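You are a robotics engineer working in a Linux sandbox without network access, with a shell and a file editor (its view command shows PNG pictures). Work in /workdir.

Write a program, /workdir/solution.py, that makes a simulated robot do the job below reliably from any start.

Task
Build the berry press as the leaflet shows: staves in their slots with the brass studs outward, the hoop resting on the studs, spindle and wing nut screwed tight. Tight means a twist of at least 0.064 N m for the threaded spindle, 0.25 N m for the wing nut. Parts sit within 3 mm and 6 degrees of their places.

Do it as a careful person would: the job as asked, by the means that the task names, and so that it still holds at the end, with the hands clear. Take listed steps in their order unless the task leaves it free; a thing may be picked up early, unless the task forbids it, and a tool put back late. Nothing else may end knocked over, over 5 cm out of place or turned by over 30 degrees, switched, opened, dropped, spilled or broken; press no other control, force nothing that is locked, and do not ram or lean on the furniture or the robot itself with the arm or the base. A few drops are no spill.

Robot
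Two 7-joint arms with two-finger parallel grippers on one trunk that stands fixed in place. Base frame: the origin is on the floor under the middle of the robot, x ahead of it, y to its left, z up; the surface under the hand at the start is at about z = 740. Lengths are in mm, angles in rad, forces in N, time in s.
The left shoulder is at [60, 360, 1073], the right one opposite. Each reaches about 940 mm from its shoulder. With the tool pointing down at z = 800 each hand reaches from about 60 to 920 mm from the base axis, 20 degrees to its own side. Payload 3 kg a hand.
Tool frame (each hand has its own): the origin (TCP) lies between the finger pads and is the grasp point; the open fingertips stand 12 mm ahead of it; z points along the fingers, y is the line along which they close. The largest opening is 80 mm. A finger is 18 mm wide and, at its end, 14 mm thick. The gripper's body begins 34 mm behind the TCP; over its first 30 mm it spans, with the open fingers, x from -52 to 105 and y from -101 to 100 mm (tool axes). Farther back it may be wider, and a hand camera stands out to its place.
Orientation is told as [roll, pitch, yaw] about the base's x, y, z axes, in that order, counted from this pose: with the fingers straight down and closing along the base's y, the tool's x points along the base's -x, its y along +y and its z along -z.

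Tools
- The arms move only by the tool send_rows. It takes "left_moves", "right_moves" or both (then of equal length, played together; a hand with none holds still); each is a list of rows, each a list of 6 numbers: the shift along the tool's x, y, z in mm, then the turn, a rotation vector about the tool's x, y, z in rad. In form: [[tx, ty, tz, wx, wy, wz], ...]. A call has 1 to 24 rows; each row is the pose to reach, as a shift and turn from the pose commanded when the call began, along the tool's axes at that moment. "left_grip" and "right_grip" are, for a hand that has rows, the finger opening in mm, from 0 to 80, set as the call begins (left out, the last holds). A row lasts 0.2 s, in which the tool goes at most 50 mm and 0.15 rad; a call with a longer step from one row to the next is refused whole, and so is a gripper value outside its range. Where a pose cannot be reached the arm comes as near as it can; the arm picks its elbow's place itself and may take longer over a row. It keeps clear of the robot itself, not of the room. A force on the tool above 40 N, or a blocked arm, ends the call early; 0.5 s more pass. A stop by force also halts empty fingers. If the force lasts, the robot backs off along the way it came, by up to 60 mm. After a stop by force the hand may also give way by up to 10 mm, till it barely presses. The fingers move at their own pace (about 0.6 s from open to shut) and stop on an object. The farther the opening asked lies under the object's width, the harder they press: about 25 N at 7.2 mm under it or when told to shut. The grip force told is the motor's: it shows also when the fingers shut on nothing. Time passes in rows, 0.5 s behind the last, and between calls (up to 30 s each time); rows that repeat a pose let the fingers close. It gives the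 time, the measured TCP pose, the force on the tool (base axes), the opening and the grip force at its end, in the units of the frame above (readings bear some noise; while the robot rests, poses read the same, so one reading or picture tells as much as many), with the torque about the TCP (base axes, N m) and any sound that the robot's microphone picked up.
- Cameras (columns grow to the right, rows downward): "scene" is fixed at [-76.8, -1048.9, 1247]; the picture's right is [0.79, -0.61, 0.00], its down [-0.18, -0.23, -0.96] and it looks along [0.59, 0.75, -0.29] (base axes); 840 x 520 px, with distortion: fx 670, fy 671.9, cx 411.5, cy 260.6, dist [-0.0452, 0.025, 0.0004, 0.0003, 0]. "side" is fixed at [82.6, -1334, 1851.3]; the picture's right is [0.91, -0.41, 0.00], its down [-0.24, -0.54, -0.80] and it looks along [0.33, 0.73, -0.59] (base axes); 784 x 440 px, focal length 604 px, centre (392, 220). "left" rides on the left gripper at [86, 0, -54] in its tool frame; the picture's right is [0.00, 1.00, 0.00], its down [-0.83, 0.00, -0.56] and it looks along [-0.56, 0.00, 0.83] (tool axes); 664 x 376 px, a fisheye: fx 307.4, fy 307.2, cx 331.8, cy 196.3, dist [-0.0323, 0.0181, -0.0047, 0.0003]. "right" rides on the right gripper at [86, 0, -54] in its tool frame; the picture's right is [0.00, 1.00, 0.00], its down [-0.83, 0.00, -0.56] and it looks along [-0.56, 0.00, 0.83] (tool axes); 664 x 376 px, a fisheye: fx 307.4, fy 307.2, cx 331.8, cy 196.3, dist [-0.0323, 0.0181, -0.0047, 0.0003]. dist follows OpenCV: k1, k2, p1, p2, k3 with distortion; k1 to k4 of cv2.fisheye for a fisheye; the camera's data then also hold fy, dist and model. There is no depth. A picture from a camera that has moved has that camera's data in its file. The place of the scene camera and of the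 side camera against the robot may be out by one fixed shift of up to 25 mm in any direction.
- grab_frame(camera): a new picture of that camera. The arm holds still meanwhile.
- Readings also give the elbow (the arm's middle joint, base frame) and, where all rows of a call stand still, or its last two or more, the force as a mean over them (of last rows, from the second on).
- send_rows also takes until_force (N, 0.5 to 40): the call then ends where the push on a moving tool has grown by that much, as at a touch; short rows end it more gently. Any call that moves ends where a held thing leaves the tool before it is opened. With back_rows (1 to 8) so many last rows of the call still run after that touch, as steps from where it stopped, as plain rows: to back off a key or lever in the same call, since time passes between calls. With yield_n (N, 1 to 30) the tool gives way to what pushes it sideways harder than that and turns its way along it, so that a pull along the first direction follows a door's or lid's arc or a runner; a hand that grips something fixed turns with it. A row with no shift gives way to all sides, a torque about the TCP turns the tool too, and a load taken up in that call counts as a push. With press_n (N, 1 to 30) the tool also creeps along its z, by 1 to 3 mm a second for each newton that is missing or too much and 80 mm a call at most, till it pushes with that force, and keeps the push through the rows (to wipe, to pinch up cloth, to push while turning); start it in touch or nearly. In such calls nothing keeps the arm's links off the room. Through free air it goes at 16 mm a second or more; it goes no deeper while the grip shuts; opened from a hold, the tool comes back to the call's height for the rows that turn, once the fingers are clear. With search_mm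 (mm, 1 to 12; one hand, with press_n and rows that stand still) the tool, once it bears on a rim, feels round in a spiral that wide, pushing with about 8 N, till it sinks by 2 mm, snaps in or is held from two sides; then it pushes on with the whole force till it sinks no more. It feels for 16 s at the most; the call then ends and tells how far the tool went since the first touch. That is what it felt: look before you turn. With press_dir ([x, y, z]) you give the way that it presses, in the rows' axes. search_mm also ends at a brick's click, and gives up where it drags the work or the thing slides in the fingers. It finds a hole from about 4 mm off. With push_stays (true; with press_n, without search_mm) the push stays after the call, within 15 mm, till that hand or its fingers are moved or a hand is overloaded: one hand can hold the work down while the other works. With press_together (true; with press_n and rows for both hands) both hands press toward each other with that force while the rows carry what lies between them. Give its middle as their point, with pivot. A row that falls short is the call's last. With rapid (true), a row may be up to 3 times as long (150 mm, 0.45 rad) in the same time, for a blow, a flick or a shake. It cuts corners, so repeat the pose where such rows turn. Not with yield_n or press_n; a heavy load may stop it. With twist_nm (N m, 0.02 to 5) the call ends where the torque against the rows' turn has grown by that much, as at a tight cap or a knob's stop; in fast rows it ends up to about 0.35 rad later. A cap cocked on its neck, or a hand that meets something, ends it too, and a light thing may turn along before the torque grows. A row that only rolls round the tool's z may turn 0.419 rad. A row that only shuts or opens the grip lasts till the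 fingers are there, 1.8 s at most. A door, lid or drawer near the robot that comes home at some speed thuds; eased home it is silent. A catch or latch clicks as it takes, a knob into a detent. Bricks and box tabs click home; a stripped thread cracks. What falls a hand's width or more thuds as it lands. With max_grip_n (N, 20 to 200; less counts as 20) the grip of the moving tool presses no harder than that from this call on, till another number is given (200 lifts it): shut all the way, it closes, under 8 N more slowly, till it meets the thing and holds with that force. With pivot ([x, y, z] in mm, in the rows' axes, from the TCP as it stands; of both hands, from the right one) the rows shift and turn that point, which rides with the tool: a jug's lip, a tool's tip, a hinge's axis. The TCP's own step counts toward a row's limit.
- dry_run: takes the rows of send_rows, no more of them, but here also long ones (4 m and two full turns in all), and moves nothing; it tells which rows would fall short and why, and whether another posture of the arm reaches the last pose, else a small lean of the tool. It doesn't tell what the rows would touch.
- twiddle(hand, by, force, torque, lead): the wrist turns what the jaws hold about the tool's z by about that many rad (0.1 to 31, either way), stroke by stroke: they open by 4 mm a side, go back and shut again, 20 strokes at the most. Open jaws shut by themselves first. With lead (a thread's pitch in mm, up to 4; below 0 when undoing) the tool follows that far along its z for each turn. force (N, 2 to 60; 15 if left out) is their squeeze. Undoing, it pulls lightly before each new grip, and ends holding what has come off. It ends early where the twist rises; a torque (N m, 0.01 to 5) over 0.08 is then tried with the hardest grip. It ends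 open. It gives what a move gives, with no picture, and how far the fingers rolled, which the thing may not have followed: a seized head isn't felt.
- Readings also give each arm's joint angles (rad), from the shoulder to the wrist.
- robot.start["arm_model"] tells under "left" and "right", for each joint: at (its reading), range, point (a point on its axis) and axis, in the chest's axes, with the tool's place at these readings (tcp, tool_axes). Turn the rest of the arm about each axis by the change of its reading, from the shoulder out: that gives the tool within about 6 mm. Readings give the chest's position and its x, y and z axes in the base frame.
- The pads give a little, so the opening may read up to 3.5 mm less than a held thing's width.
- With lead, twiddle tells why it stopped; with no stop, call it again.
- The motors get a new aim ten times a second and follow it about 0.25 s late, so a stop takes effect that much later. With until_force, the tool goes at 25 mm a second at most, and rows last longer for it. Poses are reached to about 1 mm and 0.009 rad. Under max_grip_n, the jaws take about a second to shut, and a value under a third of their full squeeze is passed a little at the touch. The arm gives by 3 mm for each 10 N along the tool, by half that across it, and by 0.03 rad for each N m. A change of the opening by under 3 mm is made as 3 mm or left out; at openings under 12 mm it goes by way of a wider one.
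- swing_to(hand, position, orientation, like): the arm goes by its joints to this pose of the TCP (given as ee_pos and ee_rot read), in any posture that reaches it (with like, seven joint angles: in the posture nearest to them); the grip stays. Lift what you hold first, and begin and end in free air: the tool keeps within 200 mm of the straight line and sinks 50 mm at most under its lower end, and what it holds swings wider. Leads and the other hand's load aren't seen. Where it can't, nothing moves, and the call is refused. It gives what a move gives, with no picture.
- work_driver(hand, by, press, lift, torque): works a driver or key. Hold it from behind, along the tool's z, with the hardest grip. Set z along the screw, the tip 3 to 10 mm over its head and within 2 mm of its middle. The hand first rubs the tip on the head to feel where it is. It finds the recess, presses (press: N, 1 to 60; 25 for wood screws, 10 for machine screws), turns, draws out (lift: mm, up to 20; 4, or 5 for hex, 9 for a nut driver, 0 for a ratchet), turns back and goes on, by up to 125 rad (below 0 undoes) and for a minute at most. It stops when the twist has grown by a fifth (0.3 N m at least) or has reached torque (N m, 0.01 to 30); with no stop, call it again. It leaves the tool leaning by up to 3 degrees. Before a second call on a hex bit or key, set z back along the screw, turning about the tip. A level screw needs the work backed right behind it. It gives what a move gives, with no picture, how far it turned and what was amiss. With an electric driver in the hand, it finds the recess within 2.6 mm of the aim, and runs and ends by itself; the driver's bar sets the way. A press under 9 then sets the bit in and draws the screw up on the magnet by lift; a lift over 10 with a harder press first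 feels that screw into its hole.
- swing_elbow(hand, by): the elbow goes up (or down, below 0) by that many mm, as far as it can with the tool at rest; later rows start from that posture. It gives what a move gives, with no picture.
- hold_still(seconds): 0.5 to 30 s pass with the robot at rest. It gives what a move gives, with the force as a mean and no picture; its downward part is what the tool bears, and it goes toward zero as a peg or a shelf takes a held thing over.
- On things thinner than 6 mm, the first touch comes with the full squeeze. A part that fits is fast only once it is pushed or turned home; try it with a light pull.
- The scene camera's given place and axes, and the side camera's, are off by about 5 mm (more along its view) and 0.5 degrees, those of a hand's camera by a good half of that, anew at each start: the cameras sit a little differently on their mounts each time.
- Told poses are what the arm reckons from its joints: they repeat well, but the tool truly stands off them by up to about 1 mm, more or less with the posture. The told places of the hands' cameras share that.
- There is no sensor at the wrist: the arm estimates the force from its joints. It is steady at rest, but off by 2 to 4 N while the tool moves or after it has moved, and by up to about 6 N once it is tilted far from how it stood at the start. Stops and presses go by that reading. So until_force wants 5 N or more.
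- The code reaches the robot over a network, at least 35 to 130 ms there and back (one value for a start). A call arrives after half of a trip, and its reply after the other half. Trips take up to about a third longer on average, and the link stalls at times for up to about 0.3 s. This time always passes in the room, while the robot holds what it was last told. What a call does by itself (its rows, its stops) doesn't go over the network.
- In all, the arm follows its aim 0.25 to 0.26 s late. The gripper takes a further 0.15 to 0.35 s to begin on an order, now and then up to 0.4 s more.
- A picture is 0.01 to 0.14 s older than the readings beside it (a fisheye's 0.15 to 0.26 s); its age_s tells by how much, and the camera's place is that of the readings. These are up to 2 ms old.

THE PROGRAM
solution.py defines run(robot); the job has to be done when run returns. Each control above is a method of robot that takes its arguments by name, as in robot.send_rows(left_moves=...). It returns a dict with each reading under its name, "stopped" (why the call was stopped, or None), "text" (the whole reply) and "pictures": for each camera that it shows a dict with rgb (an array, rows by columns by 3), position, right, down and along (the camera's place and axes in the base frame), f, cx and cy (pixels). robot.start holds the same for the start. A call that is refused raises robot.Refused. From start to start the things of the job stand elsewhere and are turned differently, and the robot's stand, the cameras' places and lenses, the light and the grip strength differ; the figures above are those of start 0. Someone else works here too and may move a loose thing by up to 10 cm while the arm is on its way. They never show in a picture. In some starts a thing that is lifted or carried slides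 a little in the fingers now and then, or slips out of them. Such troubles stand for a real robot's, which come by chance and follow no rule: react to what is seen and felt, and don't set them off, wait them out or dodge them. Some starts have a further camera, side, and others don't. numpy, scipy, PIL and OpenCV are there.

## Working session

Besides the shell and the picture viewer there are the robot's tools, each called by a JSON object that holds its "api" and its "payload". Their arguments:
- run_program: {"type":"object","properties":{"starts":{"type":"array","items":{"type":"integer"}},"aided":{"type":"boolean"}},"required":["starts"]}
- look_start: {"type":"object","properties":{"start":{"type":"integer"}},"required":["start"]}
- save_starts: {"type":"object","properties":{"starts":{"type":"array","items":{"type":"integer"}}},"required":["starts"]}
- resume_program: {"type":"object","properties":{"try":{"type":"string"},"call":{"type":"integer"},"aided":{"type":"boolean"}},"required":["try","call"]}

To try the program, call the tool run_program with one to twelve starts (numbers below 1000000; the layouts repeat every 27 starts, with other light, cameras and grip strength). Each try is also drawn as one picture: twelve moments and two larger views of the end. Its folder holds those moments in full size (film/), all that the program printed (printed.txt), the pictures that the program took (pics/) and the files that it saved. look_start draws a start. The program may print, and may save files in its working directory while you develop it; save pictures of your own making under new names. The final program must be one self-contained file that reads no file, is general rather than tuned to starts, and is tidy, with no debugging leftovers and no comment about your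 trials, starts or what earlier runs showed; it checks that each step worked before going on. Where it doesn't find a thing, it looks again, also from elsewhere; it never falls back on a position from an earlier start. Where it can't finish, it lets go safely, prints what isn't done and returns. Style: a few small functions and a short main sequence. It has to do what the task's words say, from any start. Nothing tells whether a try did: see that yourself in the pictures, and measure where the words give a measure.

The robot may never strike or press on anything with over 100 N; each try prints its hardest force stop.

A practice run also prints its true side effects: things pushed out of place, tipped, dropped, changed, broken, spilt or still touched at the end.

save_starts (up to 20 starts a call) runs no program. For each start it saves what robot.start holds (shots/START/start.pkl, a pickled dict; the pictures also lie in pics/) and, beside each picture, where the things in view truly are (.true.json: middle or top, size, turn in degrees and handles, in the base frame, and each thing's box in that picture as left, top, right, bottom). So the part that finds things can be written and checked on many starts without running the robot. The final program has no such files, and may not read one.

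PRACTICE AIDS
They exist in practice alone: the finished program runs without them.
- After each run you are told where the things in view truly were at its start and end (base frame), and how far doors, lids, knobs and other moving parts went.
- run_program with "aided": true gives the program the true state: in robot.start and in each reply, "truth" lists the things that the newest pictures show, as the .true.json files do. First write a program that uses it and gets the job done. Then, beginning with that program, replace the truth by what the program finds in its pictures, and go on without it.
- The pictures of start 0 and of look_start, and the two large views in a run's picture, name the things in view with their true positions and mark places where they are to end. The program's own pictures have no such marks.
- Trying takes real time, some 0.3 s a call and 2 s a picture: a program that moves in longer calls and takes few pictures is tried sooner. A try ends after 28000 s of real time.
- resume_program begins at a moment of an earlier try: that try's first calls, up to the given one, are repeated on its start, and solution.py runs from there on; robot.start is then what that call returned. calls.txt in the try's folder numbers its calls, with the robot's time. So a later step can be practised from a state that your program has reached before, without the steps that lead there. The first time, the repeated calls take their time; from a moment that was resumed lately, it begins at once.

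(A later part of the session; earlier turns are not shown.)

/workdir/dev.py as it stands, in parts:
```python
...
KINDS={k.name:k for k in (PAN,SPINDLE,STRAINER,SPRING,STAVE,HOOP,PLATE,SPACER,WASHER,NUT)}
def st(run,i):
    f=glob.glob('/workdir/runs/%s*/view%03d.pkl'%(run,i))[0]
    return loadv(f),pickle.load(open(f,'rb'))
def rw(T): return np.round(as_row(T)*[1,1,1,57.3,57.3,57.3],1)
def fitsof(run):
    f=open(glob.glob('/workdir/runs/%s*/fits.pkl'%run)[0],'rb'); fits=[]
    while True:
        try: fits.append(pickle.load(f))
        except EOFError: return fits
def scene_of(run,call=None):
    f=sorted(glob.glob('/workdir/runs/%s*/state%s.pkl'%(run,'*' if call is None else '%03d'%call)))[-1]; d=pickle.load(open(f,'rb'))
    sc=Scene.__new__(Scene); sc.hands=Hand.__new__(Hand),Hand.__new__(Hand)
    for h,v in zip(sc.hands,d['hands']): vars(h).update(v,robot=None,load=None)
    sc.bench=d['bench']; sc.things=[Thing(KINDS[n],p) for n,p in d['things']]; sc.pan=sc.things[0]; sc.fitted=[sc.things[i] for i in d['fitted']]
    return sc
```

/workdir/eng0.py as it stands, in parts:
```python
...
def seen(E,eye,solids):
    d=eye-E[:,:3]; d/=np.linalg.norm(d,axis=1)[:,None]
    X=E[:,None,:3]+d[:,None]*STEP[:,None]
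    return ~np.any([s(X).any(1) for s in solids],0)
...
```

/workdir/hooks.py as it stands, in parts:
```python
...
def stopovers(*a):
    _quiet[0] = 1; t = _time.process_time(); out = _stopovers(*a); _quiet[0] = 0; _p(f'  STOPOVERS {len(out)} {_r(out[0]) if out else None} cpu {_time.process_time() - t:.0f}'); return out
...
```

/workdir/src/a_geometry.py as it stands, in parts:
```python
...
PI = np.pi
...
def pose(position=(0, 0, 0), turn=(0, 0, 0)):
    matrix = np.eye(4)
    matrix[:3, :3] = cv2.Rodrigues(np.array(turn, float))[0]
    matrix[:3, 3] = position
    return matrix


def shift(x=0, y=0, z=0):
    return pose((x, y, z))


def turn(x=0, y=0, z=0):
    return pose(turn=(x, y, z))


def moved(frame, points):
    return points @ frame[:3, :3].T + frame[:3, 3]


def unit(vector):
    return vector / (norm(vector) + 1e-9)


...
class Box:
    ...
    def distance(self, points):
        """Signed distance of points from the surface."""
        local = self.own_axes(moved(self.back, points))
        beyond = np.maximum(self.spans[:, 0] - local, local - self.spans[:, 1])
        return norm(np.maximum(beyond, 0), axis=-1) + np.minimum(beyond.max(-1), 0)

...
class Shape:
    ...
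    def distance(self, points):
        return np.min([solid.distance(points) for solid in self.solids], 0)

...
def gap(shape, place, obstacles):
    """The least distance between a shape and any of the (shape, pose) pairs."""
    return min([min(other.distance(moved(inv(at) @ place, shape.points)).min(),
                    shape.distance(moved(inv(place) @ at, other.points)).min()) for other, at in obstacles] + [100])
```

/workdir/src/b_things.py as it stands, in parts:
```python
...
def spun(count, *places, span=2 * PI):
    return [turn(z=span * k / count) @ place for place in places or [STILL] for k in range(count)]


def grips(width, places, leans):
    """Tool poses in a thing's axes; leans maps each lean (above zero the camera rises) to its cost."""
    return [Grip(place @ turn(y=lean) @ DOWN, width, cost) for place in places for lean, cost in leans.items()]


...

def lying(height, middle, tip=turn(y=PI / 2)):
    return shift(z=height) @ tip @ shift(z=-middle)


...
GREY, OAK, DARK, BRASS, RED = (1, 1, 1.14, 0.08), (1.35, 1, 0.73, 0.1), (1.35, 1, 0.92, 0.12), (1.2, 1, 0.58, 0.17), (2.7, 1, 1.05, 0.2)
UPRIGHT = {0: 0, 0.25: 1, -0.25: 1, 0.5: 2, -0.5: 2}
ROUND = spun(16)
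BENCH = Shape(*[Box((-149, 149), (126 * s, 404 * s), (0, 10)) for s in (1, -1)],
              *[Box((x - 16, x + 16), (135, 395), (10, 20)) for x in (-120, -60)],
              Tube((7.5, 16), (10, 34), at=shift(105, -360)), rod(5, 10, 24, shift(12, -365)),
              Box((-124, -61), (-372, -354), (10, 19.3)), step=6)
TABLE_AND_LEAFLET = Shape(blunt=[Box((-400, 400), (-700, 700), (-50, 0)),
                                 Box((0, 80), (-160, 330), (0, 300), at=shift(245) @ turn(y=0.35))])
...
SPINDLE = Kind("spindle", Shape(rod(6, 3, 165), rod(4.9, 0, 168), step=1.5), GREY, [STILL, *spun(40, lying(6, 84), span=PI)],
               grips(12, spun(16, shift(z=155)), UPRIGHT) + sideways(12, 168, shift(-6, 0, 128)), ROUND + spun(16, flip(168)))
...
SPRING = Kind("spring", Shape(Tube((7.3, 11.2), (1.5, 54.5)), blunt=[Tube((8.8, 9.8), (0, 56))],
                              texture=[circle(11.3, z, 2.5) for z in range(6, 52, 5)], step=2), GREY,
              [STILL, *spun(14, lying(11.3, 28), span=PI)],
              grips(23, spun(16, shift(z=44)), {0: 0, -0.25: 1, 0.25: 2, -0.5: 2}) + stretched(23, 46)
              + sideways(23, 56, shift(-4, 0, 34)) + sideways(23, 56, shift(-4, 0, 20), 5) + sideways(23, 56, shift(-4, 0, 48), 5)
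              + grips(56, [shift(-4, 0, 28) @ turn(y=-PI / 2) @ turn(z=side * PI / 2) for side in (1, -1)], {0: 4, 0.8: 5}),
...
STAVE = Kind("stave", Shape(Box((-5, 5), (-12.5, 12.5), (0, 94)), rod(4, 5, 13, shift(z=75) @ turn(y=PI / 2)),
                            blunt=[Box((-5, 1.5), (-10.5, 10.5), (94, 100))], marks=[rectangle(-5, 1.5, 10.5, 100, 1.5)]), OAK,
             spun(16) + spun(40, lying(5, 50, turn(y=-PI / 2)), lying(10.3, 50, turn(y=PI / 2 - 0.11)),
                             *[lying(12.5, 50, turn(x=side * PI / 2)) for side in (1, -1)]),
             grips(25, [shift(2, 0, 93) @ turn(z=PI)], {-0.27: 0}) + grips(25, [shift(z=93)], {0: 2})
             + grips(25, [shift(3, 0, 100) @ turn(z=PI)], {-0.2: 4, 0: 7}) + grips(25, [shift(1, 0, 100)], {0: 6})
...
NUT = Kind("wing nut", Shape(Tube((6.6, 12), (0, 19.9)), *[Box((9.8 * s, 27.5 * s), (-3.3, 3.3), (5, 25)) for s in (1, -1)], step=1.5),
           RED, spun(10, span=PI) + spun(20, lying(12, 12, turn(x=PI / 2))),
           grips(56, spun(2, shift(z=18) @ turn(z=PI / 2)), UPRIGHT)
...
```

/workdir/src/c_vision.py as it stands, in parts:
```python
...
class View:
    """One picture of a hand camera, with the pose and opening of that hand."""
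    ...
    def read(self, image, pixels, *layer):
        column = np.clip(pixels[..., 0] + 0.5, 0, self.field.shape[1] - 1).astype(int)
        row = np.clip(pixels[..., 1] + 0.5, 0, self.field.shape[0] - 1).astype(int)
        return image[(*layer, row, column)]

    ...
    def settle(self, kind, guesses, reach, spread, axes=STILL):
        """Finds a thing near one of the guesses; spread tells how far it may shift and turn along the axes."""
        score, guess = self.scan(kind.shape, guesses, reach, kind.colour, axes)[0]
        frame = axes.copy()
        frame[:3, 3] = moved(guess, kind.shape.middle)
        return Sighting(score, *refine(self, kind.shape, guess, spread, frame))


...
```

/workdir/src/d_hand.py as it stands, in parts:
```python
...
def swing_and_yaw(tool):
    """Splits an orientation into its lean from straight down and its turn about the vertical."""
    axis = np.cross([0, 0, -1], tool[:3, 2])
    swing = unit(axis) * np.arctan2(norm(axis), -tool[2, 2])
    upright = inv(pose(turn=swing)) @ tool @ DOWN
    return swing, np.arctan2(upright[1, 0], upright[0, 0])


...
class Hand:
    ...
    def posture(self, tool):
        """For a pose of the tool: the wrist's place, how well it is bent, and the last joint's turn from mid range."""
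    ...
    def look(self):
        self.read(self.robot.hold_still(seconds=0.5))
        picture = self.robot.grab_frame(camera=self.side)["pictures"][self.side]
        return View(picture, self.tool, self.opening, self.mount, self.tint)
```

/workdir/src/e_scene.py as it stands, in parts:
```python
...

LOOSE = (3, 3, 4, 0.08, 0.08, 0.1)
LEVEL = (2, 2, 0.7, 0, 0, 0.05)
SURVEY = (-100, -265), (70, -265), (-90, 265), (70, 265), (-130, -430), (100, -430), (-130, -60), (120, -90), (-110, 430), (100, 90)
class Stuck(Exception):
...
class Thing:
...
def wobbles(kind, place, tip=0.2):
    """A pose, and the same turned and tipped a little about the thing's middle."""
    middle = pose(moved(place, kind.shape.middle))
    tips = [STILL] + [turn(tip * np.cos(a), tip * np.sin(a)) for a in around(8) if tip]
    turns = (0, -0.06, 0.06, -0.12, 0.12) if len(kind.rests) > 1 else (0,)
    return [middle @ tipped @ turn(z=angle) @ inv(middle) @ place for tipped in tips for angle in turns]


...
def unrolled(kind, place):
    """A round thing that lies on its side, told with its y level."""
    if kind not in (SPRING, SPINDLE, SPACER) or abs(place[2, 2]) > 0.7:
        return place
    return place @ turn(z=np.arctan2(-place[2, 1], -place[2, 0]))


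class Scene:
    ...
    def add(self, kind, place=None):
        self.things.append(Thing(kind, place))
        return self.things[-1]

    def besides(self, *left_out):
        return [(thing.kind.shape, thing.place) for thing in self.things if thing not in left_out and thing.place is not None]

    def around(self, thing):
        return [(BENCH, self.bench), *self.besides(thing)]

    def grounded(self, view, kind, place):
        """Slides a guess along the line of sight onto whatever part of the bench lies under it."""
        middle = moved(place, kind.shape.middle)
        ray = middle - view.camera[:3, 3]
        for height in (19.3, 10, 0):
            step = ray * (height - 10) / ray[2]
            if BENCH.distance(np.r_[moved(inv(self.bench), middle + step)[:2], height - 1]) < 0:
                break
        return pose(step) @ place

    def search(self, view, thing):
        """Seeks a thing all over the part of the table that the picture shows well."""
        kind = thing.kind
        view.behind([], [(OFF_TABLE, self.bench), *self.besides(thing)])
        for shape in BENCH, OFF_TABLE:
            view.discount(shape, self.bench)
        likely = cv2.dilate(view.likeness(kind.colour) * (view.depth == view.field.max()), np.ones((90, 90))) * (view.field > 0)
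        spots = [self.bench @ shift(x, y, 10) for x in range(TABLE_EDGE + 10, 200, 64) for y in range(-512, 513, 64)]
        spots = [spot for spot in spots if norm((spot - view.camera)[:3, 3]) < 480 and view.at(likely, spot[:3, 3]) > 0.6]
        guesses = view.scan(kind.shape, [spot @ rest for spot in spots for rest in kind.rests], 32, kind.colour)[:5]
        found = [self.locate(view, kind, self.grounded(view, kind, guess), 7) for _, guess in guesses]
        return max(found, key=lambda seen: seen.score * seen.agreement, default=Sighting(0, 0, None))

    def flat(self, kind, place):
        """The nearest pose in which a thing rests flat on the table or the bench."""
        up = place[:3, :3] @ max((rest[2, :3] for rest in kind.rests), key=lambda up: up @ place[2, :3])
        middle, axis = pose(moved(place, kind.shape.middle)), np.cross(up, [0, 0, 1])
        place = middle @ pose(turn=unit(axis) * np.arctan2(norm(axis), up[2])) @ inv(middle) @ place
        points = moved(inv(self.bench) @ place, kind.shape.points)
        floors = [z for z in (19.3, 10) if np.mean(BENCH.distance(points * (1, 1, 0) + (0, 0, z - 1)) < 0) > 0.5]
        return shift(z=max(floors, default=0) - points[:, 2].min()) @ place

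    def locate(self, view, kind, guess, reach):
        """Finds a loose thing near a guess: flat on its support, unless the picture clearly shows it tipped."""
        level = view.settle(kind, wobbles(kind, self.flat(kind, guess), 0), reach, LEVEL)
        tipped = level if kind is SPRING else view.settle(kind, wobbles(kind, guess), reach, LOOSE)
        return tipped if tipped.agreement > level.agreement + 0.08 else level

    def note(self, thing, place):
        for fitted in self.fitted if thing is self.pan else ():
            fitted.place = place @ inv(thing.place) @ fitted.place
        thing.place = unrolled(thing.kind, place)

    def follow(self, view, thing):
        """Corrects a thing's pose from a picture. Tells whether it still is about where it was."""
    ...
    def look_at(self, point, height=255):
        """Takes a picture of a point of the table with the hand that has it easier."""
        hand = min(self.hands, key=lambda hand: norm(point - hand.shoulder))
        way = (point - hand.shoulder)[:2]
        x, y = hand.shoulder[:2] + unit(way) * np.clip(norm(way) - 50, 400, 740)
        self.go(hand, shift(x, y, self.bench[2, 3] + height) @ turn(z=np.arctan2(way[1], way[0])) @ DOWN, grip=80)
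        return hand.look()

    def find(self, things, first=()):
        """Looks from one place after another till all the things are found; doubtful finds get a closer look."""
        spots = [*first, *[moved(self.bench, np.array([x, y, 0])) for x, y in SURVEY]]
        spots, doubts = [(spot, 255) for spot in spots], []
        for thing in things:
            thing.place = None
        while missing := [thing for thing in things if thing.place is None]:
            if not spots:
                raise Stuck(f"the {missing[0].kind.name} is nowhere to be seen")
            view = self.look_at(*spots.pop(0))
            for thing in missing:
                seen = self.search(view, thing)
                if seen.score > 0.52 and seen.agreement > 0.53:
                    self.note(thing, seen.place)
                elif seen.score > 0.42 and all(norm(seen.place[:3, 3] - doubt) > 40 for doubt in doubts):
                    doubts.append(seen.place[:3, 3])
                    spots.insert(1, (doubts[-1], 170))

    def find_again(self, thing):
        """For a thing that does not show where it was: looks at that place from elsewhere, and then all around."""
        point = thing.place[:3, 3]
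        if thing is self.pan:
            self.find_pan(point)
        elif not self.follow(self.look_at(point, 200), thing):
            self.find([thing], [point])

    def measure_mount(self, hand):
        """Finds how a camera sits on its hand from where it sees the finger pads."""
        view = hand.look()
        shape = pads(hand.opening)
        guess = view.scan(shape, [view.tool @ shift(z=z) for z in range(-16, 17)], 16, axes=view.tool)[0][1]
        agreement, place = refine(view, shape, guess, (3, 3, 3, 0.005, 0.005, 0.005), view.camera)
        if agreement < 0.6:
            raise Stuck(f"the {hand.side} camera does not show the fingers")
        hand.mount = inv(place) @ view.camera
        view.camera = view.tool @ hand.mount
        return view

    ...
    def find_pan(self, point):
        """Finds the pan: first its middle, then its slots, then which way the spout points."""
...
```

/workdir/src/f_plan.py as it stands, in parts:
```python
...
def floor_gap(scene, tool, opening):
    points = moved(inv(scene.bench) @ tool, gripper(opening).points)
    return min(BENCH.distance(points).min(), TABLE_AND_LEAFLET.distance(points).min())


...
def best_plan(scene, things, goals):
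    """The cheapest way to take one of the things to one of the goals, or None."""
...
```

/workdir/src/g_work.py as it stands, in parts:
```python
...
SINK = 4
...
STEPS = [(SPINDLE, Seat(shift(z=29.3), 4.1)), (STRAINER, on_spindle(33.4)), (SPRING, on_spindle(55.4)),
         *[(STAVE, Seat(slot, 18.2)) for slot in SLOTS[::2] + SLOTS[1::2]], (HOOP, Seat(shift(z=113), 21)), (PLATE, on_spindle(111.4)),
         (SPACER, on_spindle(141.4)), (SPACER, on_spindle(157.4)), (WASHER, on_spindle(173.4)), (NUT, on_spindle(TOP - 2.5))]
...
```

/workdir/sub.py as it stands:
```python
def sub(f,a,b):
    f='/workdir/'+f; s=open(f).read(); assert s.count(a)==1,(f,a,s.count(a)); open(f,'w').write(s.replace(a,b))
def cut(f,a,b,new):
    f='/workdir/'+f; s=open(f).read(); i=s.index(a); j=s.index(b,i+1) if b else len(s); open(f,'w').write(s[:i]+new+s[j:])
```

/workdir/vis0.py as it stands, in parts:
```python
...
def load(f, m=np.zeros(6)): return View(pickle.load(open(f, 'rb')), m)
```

View /workdir/v/a.png

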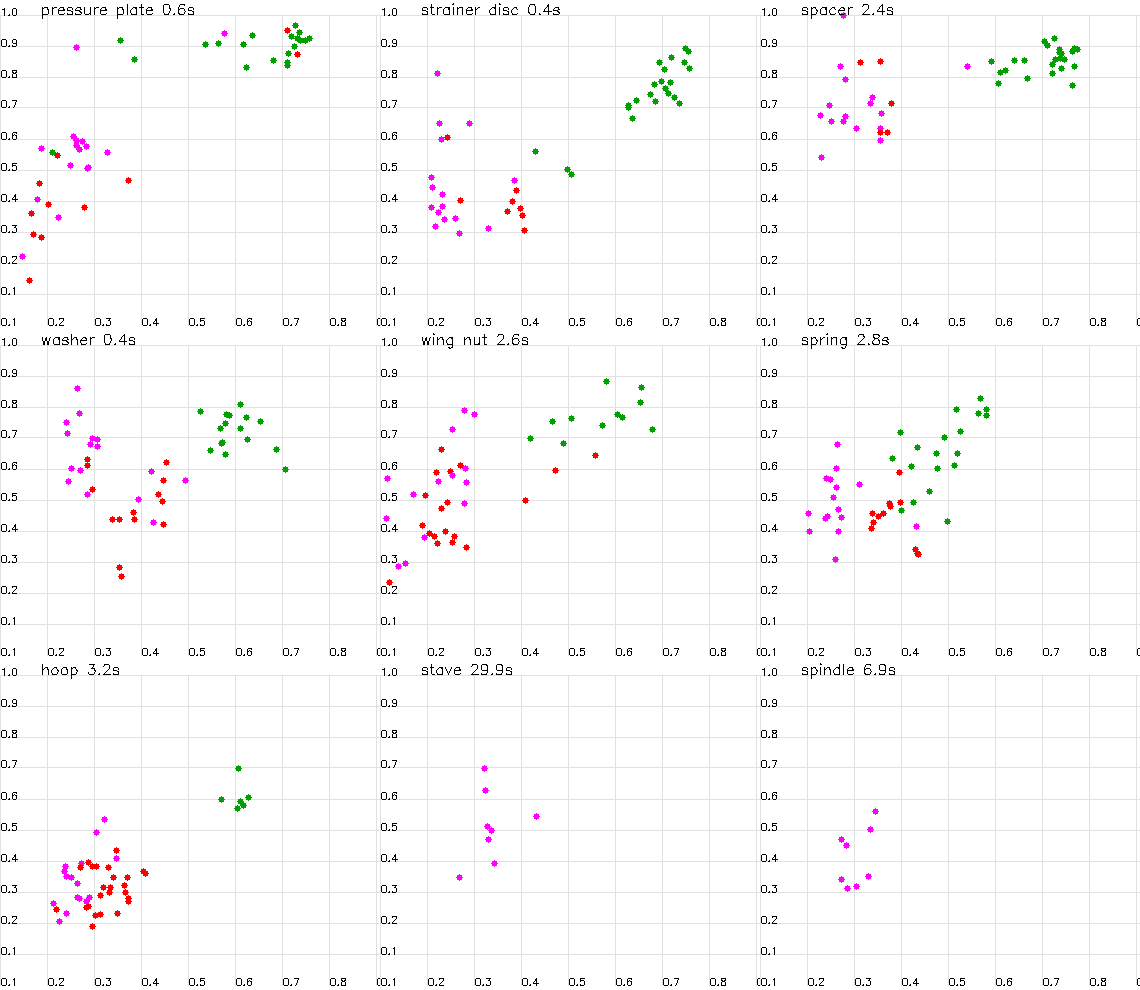

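```bash
cd /workdir && python3 - <<'E'
from sub import *
f='src/e_scene.py'
cut(f,'    def grounded(self, view, kind, place):','    def search(','''    def floors(self, points):
        """The height of the table or the bench under points, which are given in the bench's axes."""
        return np.max([z * (BENCH.distance(points * (1, 1, 0) + (0, 0, z - 4)) < -3) for z in (19.3, 10)], 0)

    def grounded(self, view, kind, place):
        """Slides a guess along the line of sight till it rests on what lies under it."""
        ray = moved(place, kind.shape.middle) - view.camera[:3, 3]
        for _ in range(2):
            points = moved(inv(self.bench) @ place, kind.shape.points[::3])
            place = pose(ray * (self.floors(points) - points[:, 2]).max() / min(ray[2], -1)) @ place
        return place

''')
cut(f,'    def flat(self, kind, place):','    def note(','''    def flat(self, kind, place):
        """The nearest pose in which a thing rests flat on the table or the bench."""
        up = place[:3, :3] @ max((rest[2, :3] for rest in kind.rests), key=lambda up: up @ place[2, :3])
        middle, axis = pose(moved(place, kind.shape.middle)), np.cross(up, [0, 0, 1])
        place = middle @ pose(turn=unit(axis) * np.arctan2(norm(axis), up[2])) @ inv(middle) @ place
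        points = moved(inv(self.bench) @ place, kind.shape.points)
        return shift(z=np.percentile(self.floors(points), 70) - points[:, 2].min()) @ place

    def locate(self, view, kind, guess, reach):
        """Finds a loose thing near a guess: flat on its support, unless the picture clearly shows it tipped."""
        level = view.settle(kind, wobbles(kind, self.flat(kind, guess), 0), reach, LEVEL)
        if kind is SPRING:
            return level
        tipped = view.settle(kind, [guess] + [self.grounded(view, kind, place) for place in wobbles(kind, guess)], reach, LOOSE)
        return tipped if tipped.agreement > level.agreement + 0.08 else level

''')
sub(f,'LOOSE = (3, 3, 4, 0.08, 0.08, 0.1)','LOOSE = (3, 3, 2, 0.08, 0.08, 0.1)')
cut(f,'    def find(self, things, first=()):','    def measure_mount','''    def find(self, things, first=()):
        """Looks from one place after another till all the things are found; a doubtful find has to show again in a closer look."""
        spots = [*first, *[moved(self.bench, np.array([x, y, 0])) for x, y in SURVEY]]
        spots, doubts = [(spot, 255) for spot in spots], []
        for thing in things:
            thing.place = None
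        while missing := [thing for thing in things if thing.place is None]:
            if not spots:
                raise Stuck(f"the {missing[0].kind.name} is nowhere to be seen")
            view = self.look_at(*spots.pop(0))
            for thing in missing:
                score, agreement, place = self.search(view, thing)
                if score > 0.38 and agreement > 0.42:
                    middle = moved(place, thing.kind.shape.middle)
                    if score > 0.52 and agreement > 0.53 or any(other is thing and norm(middle - spot) < 8 for other, spot in doubts):
                        self.note(thing, place)
                    elif len(doubts) < 12:
                        doubts.append((thing, middle))
                        spots.insert(0, (middle, 170))

    def find_again(self, thing, *first):
        """For a thing that does not show where it was: looks at that place from elsewhere, and then all around."""
        point = thing.place[:3, 3]
        if thing is self.pan:
            self.find_pan(point)
        elif not self.follow(self.look_at(point, 200), thing):
            self.find([thing], [point, *first])

''')
f='src/b_things.py'
cut(f,'           RED, spun(10, span=PI)',None,'''           RED, spun(10, span=PI) + spun(20, *[lying(12, 12, turn(x=PI / 2) @ turn(z=roll)) for roll in (0, -0.32, 0.32)]),
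           grips(56, spun(2, shift(z=18) @ turn(z=PI / 2)), UPRIGHT)
           + wing_tips(-3, {-0.8: 3, -1.05: 4, -1.2: 5}) + wing_tips(3, {0.95: 4, 1.15: 4, 1.25: 5, PI / 2: 5}), ROUND)
''')
sub(f,'''def lying(height''','''def wing_tips(offset, leans):
    """Grips that take the wing nut where it lies on its side."""
    return grips(56, spun(2, *[turn(z=PI / 2 + roll) @ shift(offset, 0, 16) for roll in (0, -0.17, 0.17)]), leans)


def lying(height''')
E
cat > t27.py <<'E'
# follow at the first hover view, starting from the survey's guess
from dev import *
import re
G=pickle.load(open('GT34.pkl','rb')); R=sum([pickle.load(open(f,'rb')) for f in glob.glob('/tmp/t26_*.pkl')],[])
for run in G:
    L=open(f'runs/{run}/log.txt').read(); seen=set(); out=[]
    for m in re.finditer(r'follow v(\d+) (\D+?) (True|False) (\S+)',L):
        i,name=int(m[1]),m[2]
        if name in ('pan','stave','spindle'): continue
        v,d=st(run,i); sc=Scene.__new__(Scene); sc.bench=d['bench']; sc.things=[Thing(KINDS[n],p) for n,p,f in d['things']]; sc.pan=sc.things[0]; sc.fitted=[]
        j,th=min([(j,t) for j,t in enumerate(sc.things) if t.kind.name==name],key=lambda x:norm((x[1].place-v.tool)[:2,3])); gt=G[run][1][j][1]
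        if th.place[2,3]>800 or j in seen and gt[2,2]>.99: continue
        seen.add(j); ags=[]; old=View.settle
        def s(*a,**k): r=old(*a,**k); ags.append('%.2f'%r.agreement); return r
        View.settle=s; ok=sc.follow(v,th); View.settle=old
        tilt=lambda p:np.degrees(np.arccos(min(1,p[2,2])))
        if not ok or tilt(gt)>1 or tilt(th.place)>1 or float(max(ags))<.62: print(run[9:],i,name[:6],ok,m[4],'->','/'.join(ags),'d',(moved(th.place,th.kind.shape.middle)-moved(gt,th.kind.shape.middle)).round(1),'tilt %.0f gt %.0f'%(tilt(th.place),tilt(gt)))
E
python3 t27.py | awk '!/^109 (8[3-9]|9[0-9])/' | head -60
```

```text
109 72 pressu False 0.15/0.14 -> 0.15/0.14 d [39.6 64.8  0.7] tilt 0 gt 0
109 81 spacer False 0.33/0.43 -> 0.33/0.48 d [-7.8 -4.9 -3.2] tilt 82 gt 61
109 82 spacer True 0.28/0.59 -> 0.25/0.53 d [  0.2 -12.   -1.3] tilt 61 gt 61
114 26 spring True 0.47 -> 0.47 d [ 0.  -0.  -0.1] tilt 90 gt 90
114 88 wing n True 0.51/0.73 -> 0.74/0.74 d [0.1 0.4 0.1] tilt 90 gt 90
114 89 wing n True 0.49/0.69 -> 0.73/0.68 d [ 0.2  0.5 -0.2] tilt 90 gt 90
114 90 wing n True 0.51/0.67 -> 0.72/0.72 d [ 0.   0.4 -0.1] tilt 90 gt 90
114 91 wing n True 0.48/0.66 -> 0.69/0.67 d [-0.   0.4  0. ] tilt 90 gt 90
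117 28 spring True 0.68 -> 0.47 d [  0.9   8.  -11.8] tilt 0 gt 0
117 71 hoop True 0.55/0.60 -> 0.58/0.60 d [-0.1 -0.2  0.1] tilt 0 gt 0
117 92 wing n True 0.51/0.60 -> 0.62/0.62 d [-0.7  0.   1.3] tilt 90 gt 90
117 93 wing n True 0.48/0.59 -> 0.60/0.61 d [-0.6  0.   1.1] tilt 90 gt 90
117 94 wing n True 0.53/0.65 -> 0.66/0.66 d [-0.6 -0.1  1.1] tilt 90 gt 90
117 95 wing n True 0.51/0.64 -> 0.62/0.65 d [-0.6  0.1  1.1] tilt 90 gt 90
121 86 spacer True 0.22/0.76 -> 0.26/0.86 d [ 0.  -0.1  0.1] tilt 14 gt 14
121 92 wing n True 0.55/0.63 -> 0.67/0.58 d [ -9.9 -15.8  14.1] tilt 90 gt 97
121 93 wing n True 0.47/0.68 -> 0.57/0.59 d [ -9.7 -16.   12.6] tilt 90 gt 97
121 94 wing n True 0.47/0.55 -> 0.58/0.56 d [ -9.6 -16.   14.2] tilt 90 gt 97
121 96 wing n True 0.37/0.56 -> 0.61/0.54 d [-8.3 -0.7 12.7] tilt 90 gt 97
121 97 wing n True 0.41/0.56 -> 0.60/0.62 d [-8.1 -1.2 13.1] tilt 90 gt 97
121 98 wing n True 0.36/0.55 -> 0.60/0.60 d [-8.1 -1.1 13. ] tilt 90 gt 97
121 99 wing n True 0.39/0.58 -> 0.63/0.66 d [-8.  -0.9 12.9] tilt 90 gt 97
124 31 spring True 0.28 -> 0.32 d [-0.2  0.4 -0.4] tilt 90 gt 90
124 32 spring True 0.41 -> 0.40 d [ 0. -0. -0.] tilt 90 gt 90
127 27 strain True 0.28/0.76 -> 0.20/0.78 d [-0.   0.1 -0.3] tilt 8 gt 9
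127 73 hoop True 0.54/0.54 -> 0.57/0.56 d [-0.2 -0.5 -0.1] tilt 0 gt 0
127 77 pressu True 0.19/0.58 -> 0.20/0.90 d [ 0.1  0.  -0.2] tilt 12 gt 12
127 90 wing n True 0.50/0.56 -> 0.55/0.55 d [-0.8 -0.8  1.7] tilt 90 gt 88
127 93 wing n True 0.48/0.58 -> 0.53/0.53 d [-1.  -0.4  1.6] tilt 90 gt 88
127 94 wing n True 0.42/0.58 -> 0.57/0.54 d [-0.9 -0.6  1.6] tilt 90 gt 88
127 95 wing n True 0.39/0.58 -> 0.55/0.54 d [-0.8 -0.5  1.6] tilt 90 gt 88
132 76 pressu True 0.23/0.28 -> 0.17/0.87 d [-0.8 -0.6  0.8] tilt 13 gt 13
132 77 pressu False 0.37/0.35 -> 0.31/0.36 d [ 3.5  6.5 -6.7] tilt 13 gt 13
132 81 pressu True 0.26/0.31 -> 0.25/0.86 d [-0.5 -0.7  0.9] tilt 13 gt 13
132 82 pressu True 0.37/0.81 -> 0.35/0.86 d [-0.3 -0.9 -0.2] tilt 13 gt 13
132 83 pressu True 0.20/0.24 -> 0.21/0.86 d [-0.8 -0.7  0.9] tilt 13 gt 13
132 84 pressu True 0.34/0.78 -> 0.31/0.83 d [-0.2 -1.1  0. ] tilt 13 gt 13
132 85 pressu True 0.25/0.58 -> 0.20/0.86 d [-0.8 -0.7  0.7] tilt 13 gt 13
132 92 spacer True 0.29/0.64 -> 0.29/0.61 d [-0.4 -0.6 -1.1] tilt 7 gt 18
132 93 spacer True 0.24/0.68 -> 0.24/0.79 d [-0.5  0.   0.3] tilt 18 gt 18
132 94 spacer True 0.21/0.71 -> 0.26/0.74 d [-0.1  0.   0.1] tilt 18 gt 18
```

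```bash
cd /workdir && python3 - <<'E'
from sub import *
f='src/e_scene.py'
sub(f,'def floors(self, points):','def floors(self, points, margin=0):')
sub(f,'(0, 0, z - 4)) < -3)','(0, 0, z - 4)) < -margin)')
sub(f,'(self.floors(points) - points[:, 2])','(self.floors(points, 3) - points[:, 2])')
E
cat > t28.py <<'E'
# plans for the lying nut, in all directions
from dev import *
for run in ('034_start114','034_start117','034_start127','034_start121'):
    sc=scene_of(run); kind,seat=STEPS[len(sc.fitted)]; th=[t for t in sc.things if t.kind is kind and t not in sc.fitted][0]
    goal=sc.pan.place@shift(z=seat.entry-SINK)@seat.place; goals=[goal@t for t in kind.twins]; p0=sc.flat(kind,th.place); mid=pose(moved(p0,kind.shape.middle)); print(run,rw(p0))
    for a in np.radians([0,20,-20,45,-45,90,-90,180]):
        th.place=mid@turn(z=a)@inv(mid)@p0; t=time.time(); p=best_plan(sc,[th],goals); s=''
        if p: tool=th.place@p.grip.tool; g=p.goal@p.grip.tool; s=f'{p.hand.side} {p.cost:.1f} grip {p.grip.cost} lean {norm(swing_and_yaw(tool)[0]):.2f}>{norm(swing_and_yaw(g)[0]):.2f} camz {tool[2,0]:.1f}>{g[2,0]:.1f} bend {p.hand.posture(tool)[1]:.2f}>{p.hand.posture(g)[1]:.2f} wound {p.hand.posture(tool)[2]:.1f}>{p.hand.posture(g)[2]:.1f} floor {floor_gap(sc,tool,70):.1f}'
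        else: S=stopovers(sc,th,goals); s=f'stopovers {len(S)}'
        print('  ',round(np.degrees(a)),s,f'{time.time()-t:.0f}s',flush=True)
E
python3 t27.py | grep "^117 28"; python3 t28.py
```

```text
034_start114 [ 596.3 -149.   750.7   48.5  -83.8  -64.3]
   0 stopovers 0 11s
   20 stopovers 0 11s
   -20 stopovers 0 8s
   45 stopovers 1 6s
   -45 stopovers 0 8s
   90 stopovers 0 20s
   -90 stopovers 0 8s
   180 stopovers 0 20s
034_start117 [ 577.8 -364.1  750.4   55.3  -77.3  -56. ]
   0 stopovers 1 4s
   20 stopovers 0 22s
   -20 stopovers 1 4s
   45 stopovers 1 4s
   -45 stopovers 0 7s
   90 stopovers 1 4s
   -90 stopovers 0 7s
   180 stopovers 1 4s
034_start127 [ 582.8 -322.6  751.6   80.5  -64.7  -86.8]
   0 stopovers 1 4s
   20 stopovers 1 13s
   -20 stopovers 0 22s
   45 stopovers 0 7s
   -45 stopovers 1 15s
   90 stopovers 0 7s
   -90 stopovers 1 5s
   180 stopovers 1 4s
034_start121 [ 575.2 -310.4  752.2   73.6  -78.7  -97.9]
   0 stopovers 1 16s
   20 stopovers 1 5s
   -20 stopovers 1 4s
   45 stopovers 1 4s
   -45 stopovers 1 5s
   90 stopovers 0 7s
   -90 stopovers 1 15s
   180 stopovers 1 14s
```

```bash
cd /workdir && python3 - <<'E'
from sub import *
f='src/b_things.py'
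sub(f,'for roll in (0, -0.17, 0.17)]), leans)','for roll in (0, -0.16, 0.16, -0.32, 0.32)]), leans)')
sub(f,'wing_tips(-3,','wing_tips(-4,'); sub(f,'wing_tips(3,','wing_tips(4,')
E
timeout 500 python3 t28.py
```

```text
034_start114 [ 596.3 -149.   750.7   48.5  -83.8  -64.3]
   0 stopovers 0 18s
   20 left 3.5 grip 3 lean 0.77>0.80 camz 0.7>-0.7 bend 0.64>0.64 wound -0.5>-1.1 floor 1.3 0s
   -20 stopovers 0 17s
   45 stopovers 5 7s
   -45 stopovers 0 16s
   90 stopovers 3 6s
   -90 stopovers 0 9s
   180 stopovers 5 8s
034_start117 [ 577.8 -364.1  750.4   55.3  -77.3  -56. ]
   0 right 6.7 grip 5 lean 0.32>1.25 camz -0.3>0.9 bend 0.21>0.64 wound -0.8>0.0 floor 2.5 0s
   20 right 6.3 grip 5 lean 0.32>1.25 camz -0.3>0.9 bend 0.25>0.64 wound 0.1>0.0 floor 2.5 0s
   -20 right 6.8 grip 5 lean 0.32>1.25 camz -0.3>0.9 bend 0.25>0.64 wound -1.6>0.0 floor 2.5 0s
   45 stopovers 5 4s
   -45 stopovers 0 8s
   90 stopovers 6 5s
   -90 stopovers 0 8s
   180 right 3.5 grip 3 lean 0.77>0.80 camz 0.7>-0.7 bend 1.00>0.67 wound -0.8>1.1 floor 1.1 0s
034_start127 [ 582.8 -322.6  751.6   80.5  -64.7  -86.8]
   0 left 6.3 grip 3 lean 0.77>0.80 camz 0.7>-0.7 bend 0.84>0.65 wound -1.1>-1.2 floor 1.8 0s
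   20 right 6.4 grip 5 lean 0.32>1.25 camz -0.3>0.9 bend 0.23>0.73 wound -0.3>0.1 floor 2.7 0s
   -20 left 8.0 grip 3 lean 0.77>0.80 camz 0.7>-0.7 bend 0.51>0.65 wound -1.2>-1.2 floor -1.7 0s
   45 stopovers 1 4s
   -45 stopovers 1 5s
   90 stopovers 3 5s
   -90 stopovers 2 6s
   180 right 4.5 grip 4 lean 0.52>1.05 camz 0.5>-0.9 bend 0.97>0.96 wound -0.9>1.2 floor 2.0 0s
034_start121 [ 575.2 -310.4  752.2   73.6  -78.7  -97.9]
   0 left 3.7 grip 3 lean 0.77>0.80 camz 0.7>-0.7 bend 0.51>0.49 wound -1.1>-1.1 floor 1.8 0s
   20 left 4.9 grip 3 lean 0.77>0.80 camz 0.7>-0.7 bend 0.84>0.49 wound -1.0>-1.1 floor 1.8 0s
   -20 right 15.1 grip 4 lean 0.52>1.05 camz 0.5>-0.9 bend 0.34>0.96 wound 0.4>1.2 floor -3.5 0s
   45 right 6.3 grip 5 lean 0.32>1.25 camz -0.3>0.9 bend 0.24>0.58 wound -0.1>0.1 floor 2.7 0s
   -45 stopovers 3 6s
   90 stopovers 2 5s
   -90 stopovers 1 5s
   180 right 5.3 grip 4 lean 0.52>1.05 camz 0.5>-0.9 bend 0.95>0.96 wound -1.1>1.2 floor -0.1 0s
```

```bash
cd /workdir && python3 - <<'E'
from sub import *
f='src/b_things.py'
sub(f,"1.25: 5, PI / 2: 5}), ROUND)","1.25: 5, PI / 2: 5})\n           + grips(20, spun(2, *[shift(0, 0, 15) @ turn(x=PI / 2) @ shift(side * 22.5, 0, 5) @ twist for side in (1, -1) for twist in spun(2)]),\n                   {0: 5, 0.35: 5, -0.35: 5}), ROUND)")
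E
cat > t29.py <<'E'
# Monte Carlo: a thing moved by up to 10 cm; is there a way?
from dev import *
rng=np.random.default_rng(int(sys.argv[1])); names=sys.argv[3:]; t0=time.time(); res=collections.defaultdict(collections.Counter)
runs=[r[5:] for r in sorted(glob.glob('runs/03[4-9]*')) if len(glob.glob(r+'/state*'))>17]
while time.time()-t0<float(sys.argv[2]):
    run=rng.choice(runs); f=rng.choice(sorted(glob.glob(f'runs/{run}/state*'))); sc=scene_of(run,int(f.split('state')[1][:-4]))
    if len(sc.fitted)>=len(STEPS): continue
    kind,seat=STEPS[len(sc.fitted)]
    if kind in (STAVE,SPINDLE) or names and not any(n in kind.name for n in names): continue
    th=[t for t in sc.things if t.kind is kind and t not in sc.fitted][0]; mid=pose(moved(th.place,kind.shape.middle)); a=rng.uniform(0,2*PI); r=rng.uniform(30,100)
    p=sc.flat(kind,shift(r*np.cos(a),r*np.sin(a))@mid@turn(z=rng.uniform(-.3,.3))@inv(mid)@th.place); pts=moved(inv(sc.bench)@p,kind.shape.points)
    if gap(kind.shape,p,sc.besides(th))<8 or BENCH.distance(pts).min()<-.5 or pts[:,0].min()<-200 or TABLE_AND_LEAFLET.distance(pts+(0,0,2)).min()<0 or np.ptp(sc.floors(pts))>0: continue
    th.place=unrolled(kind,p); goal=sc.pan.place@shift(z=seat.entry-SINK)@seat.place; goals=[goal@t for t in kind.twins]
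    how='direct' if best_plan(sc,[th],goals) else 'stop' if stopovers(sc,th,goals) else 'NONE'; key=kind.name+(' lying' if abs(p[2,2])<.5 else ''); res[key][how]+=1
    if how=='NONE': m=moved(p,kind.shape.middle); print(run,key,'at',m.round(),'pan dist %.0f'%norm((m-sc.pan.place[:3,3])[:2]),'reach %.0f'%min(norm((m-h.shoulder)[:2]) for h in sc.hands),'gap %.0f'%gap(kind.shape,p,sc.besides(th)),flush=True)
for k,c in res.items(): print(k,dict(c))
E
export OMP_NUM_THREADS=1 OPENBLAS_NUM_THREADS=1; (timeout 500 python3 t28.py | head -8 > /tmp/a.txt; python3 t29.py 1 200 nut >> /tmp/a.txt) & python3 t29.py 0 330; wait; cat /tmp/a.txt
```

```text
034_start127 washer at [ 624. -299.  752.] pan dist 345 reach 567 gap 28
034_start121 washer at [ 709. -249.  752.] pan dist 313 reach 659 gap 100
034_start117 washer at [ 729. -382.  751.] pan dist 372 reach 669 gap 100
034_start127 washer at [ 670. -262.  752.] pan dist 311 reach 618 gap 81
034_start121 washer at [ 624. -229.  752.] pan dist 283 reach 579 gap 54
034_start117 washer at [ 651. -369.  751.] pan dist 346 reach 591 gap 57
034_start127 washer at [ 632. -270.  752.] pan dist 316 reach 579 gap 42
034_start127 strainer disc at [926. -53. 751.] pan dist 320 reach 919 gap 100
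034_start127 strainer disc at [ 957. -160.  751.] pan dist 393 reach 919 gap 82
034_start121 washer at [ 607. -233.  752.] pan dist 287 reach 562 gap 41
034_start127 strainer disc at [ 941. -189.  751.] pan dist 396 reach 897 gap 53
034_start121 washer at [ 645. -214.  752.] pan dist 268 reach 603 gap 79
034_start121 washer at [ 568. -365.  742.] pan dist 422 reach 508 gap 18
034_start117 washer at [ 618. -489.  741.] pan dist 465 reach 573 gap 93
034_start132 washer at [ 567. -491.  742.] pan dist 389 reach 524 gap 100
034_start121 washer at [ 658. -374.  742.] pan dist 428 reach 598 gap 87
034_start127 washer at [ 658. -293.  752.] pan dist 340 reach 601 gap 61
034_start121 washer at [ 603. -371.  742.] pan dist 424 reach 543 gap 42
034_start127 strainer disc at [942. -96. 751.] pan dist 350 reach 921 gap 100
034_start127 strainer disc at [ 966. -227.  751.] pan dist 439 reach 915 gap 65
034_start114 wing nut lying at [ 651. -100.  751.] pan dist 113 reach 646 gap 13
034_start127 washer at [ 743. -300.  752.] pan dist 366 reach 686 gap 100
034_start132 hoop at [851.  71. 758.] pan dist 270 reach 842 gap 100
034_start127 washer at [ 696. -298.  752.] pan dist 351 reach 638 gap 98
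034_start117 washer at [ 693. -361.  751.] pan dist 343 reach 633 gap 99
034_start121 washer at [ 733. -290.  752.] pan dist 359 reach 677 gap 100
034_start127 strainer disc at [926. -45. 751.] pan dist 317 reach 922 gap 100
034_start127 washer at [ 639. -292.  752.] pan dist 339 reach 583 gap 44
034_start127 strainer disc at [ 984. -162.  751.] pan dist 417 reach 945 gap 100
034_start127 washer at [ 653. -292.  752.] pan dist 339 reach 597 gap 57
034_start127 washer at [ 713. -297.  752.] pan dist 355 reach 656 gap 100
034_start114 wing nut lying at [567. -77. 751.] pan dist 119 reach 580 gap 17
034_start121 washer at [ 724. -281.  752.] pan dist 348 reach 669 gap 100
034_start127 strainer disc at [ 940. -183.  751.] pan dist 391 reach 897 gap 55
034_start132 washer at [ 690. -472.  752.] pan dist 363 reach 640 gap 100
034_start114 washer at [ 746. -356.  751.] pan dist 382 reach 686 gap 100
034_start132 washer at [ 690. -480.  752.] pan dist 371 reach 641 gap 100
034_start127 washer at [ 668. -396.  742.] pan dist 445 reach 609 gap 89
034_start117 washer at [ 702. -373.  751.] pan dist 357 reach 642 gap 100
034_start132 hoop at [833.  69. 758.] pan dist 256 reach 826 gap 98
wing nut lying {'direct': 21, 'stop': 3, 'NONE': 2}
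hoop {'direct': 23, 'NONE': 2}
spacer {'direct': 94}
washer {'NONE': 28}
spring {'direct': 52}
wing nut {'direct': 12}
spacer lying {'direct': 5}
pressure plate {'direct': 23}
strainer disc {'direct': 13, 'NONE': 8}
034_start114 [ 596.3 -149.   750.7   48.5  -83.8  -64.3]
   0 stopovers 5 10s
   20 left 3.5 grip 3 lean 0.77>0.80 camz 0.7>-0.7 bend 0.64>0.64 wound -0.5>-1.1 floor 1.3 0s
   -20 stopovers 3 9s
   45 stopovers 5 7s
   -45 stopovers 1 9s
   90 stopovers 3 7s
   -90 stopovers 5 7s
034_start114 wing nut lying at [621. -89. 751.] pan dist 105 reach 623 gap 8
034_start132 wing nut at [ 754. -239.  753.] pan dist 164 reach 704 gap 52
wing nut lying {'direct': 49, 'stop': 12, 'NONE': 1}
wing nut {'direct': 52, 'NONE': 1}Traceback (most recent call last):
  File "/workdir/t28.py", line 10, in <module>
    print('  ',round(np.degrees(a)),s,f'{time.time()-t:.0f}s',flush=True)
    ~~~~~^^^^^^^^^^^^^^^^^^^^^^^^^^^^^^^^^^^^^^^^^^^^^^^^^^^^^^^^^^^^^^^^
BrokenPipeError: [Errno 32] Broken pipe
Exception ignored on flushing sys.stdout:
BrokenPipeError: [Errno 32] Broken pipe
```

```bash
cd /workdir && grep -h "follow.*pan" runs/034*/log.txt | awk '{print $7}' | sort | head -12 | tr '\n' ' '; grep -B3 -A3 "pan False" runs/034_start121/log.txt | cut -c1-170; grep -B2 -A6 "spindle False" runs/034_start117/log.txt | cut -c1-170; python3 - <<'E'
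from dev import *
a=[]
for r in sorted(glob.glob('runs/034*')):
    a+=[(round(f[3],2),r[-3:],f[0]) for f in fitsof(r[5:]) if f[1]=='pan' and f[4]==12]
print(sorted(a)[:14])
E
```

```text
0.42 0.82 0.83 0.86 0.89 0.90 0.92 0.92 0.92 0.94 0.94 0.95 [120 315s]   follow v24 strainer disc True 0.64/0.68 [ 834.6 -130.1  750.7] tilt 0 d [-1.8  0.4  0.5  0.   0.   0.2]
[123 319s]   took, opening 21.6 off [-0.1 -0.  -0.1 -0.   0.1 -0. ]
[127 324s]   hold v25 0.62/0.63/0.63 d [-0.7  0.2  0.2] [-0.1 -0.3 -0.1]
[127 324s]   follow v25 pan False 0.42 [626.5  53.4 739.7] tilt 0 d [ 0.  0.  0.  0.  0. -0.]
[127 324s]   lowered False height 171.5
[131 330s]   hold v26 0.69/0.69/0.69 d [ 0.1 -0.   0.1] [-0.1  0.3 -0.1]
[135 335s]   SET DOWN [ 834.6 -130.1  750.7    0.     0.     0.4]
[75 146s] === spindle (cpu 40 wall 283)
[75 146s] plan spindle right cost 1.3 at [ 848. -414.  749.] lean 0.25>0.25 wound -0.2>-0.0
[79 152s]   follow v18 spindle False 0.49 [ 848.1 -414.5  748.6] tilt 0 d [0. 0. 0. 0. 0. 0.]
[83 156s]   follow v19 spindle True 0.76 [ 852.2 -413.2  748.7] tilt 0 d [4.1 1.3 0.1 0.  0.  0. ]
[83 156s]   FOUND AGAIN spindle [ 852.2 -413.2  748.7    0.     0.     0.4]
[83 156s] plan spindle right cost 1.1 at [ 852. -413.  749.] lean 0.25>0.25 wound -0.7>-0.0
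[87 160s]   follow v20 spindle True 0.79 [ 851.  -412.8  749.3] tilt 0 d [-1.2  0.4  0.6  0.   0.   0. ]
[90 164s]   took, opening 11.5 off [ 0.2  0.   0.9  0.  -0.1  0. ]
[94 169s]   hold v21 0.71/0.71/0.61 d [ 2.1  0.2 -0.7] [ 0.   1.3 -0. ]
[(np.float64(0.42), '121', 25), (np.float64(0.71), '132', 74), (np.float64(0.73), '114', 74), (np.float64(0.73), '117', 73), (np.float64(0.73), '132', 73), (np.float64(0.74), '109', 76), (np.float64(0.75), '109', 79), (np.float64(0.76), '132', 66), (np.float64(0.77), '117', 74), (np.float64(0.78), '114', 65), (np.float64(0.78), '117', 72), (np.float64(0.78), '127', 75), (np.float64(0.79), '114', 73), (np.float64(0.79), '117', 69)]
```

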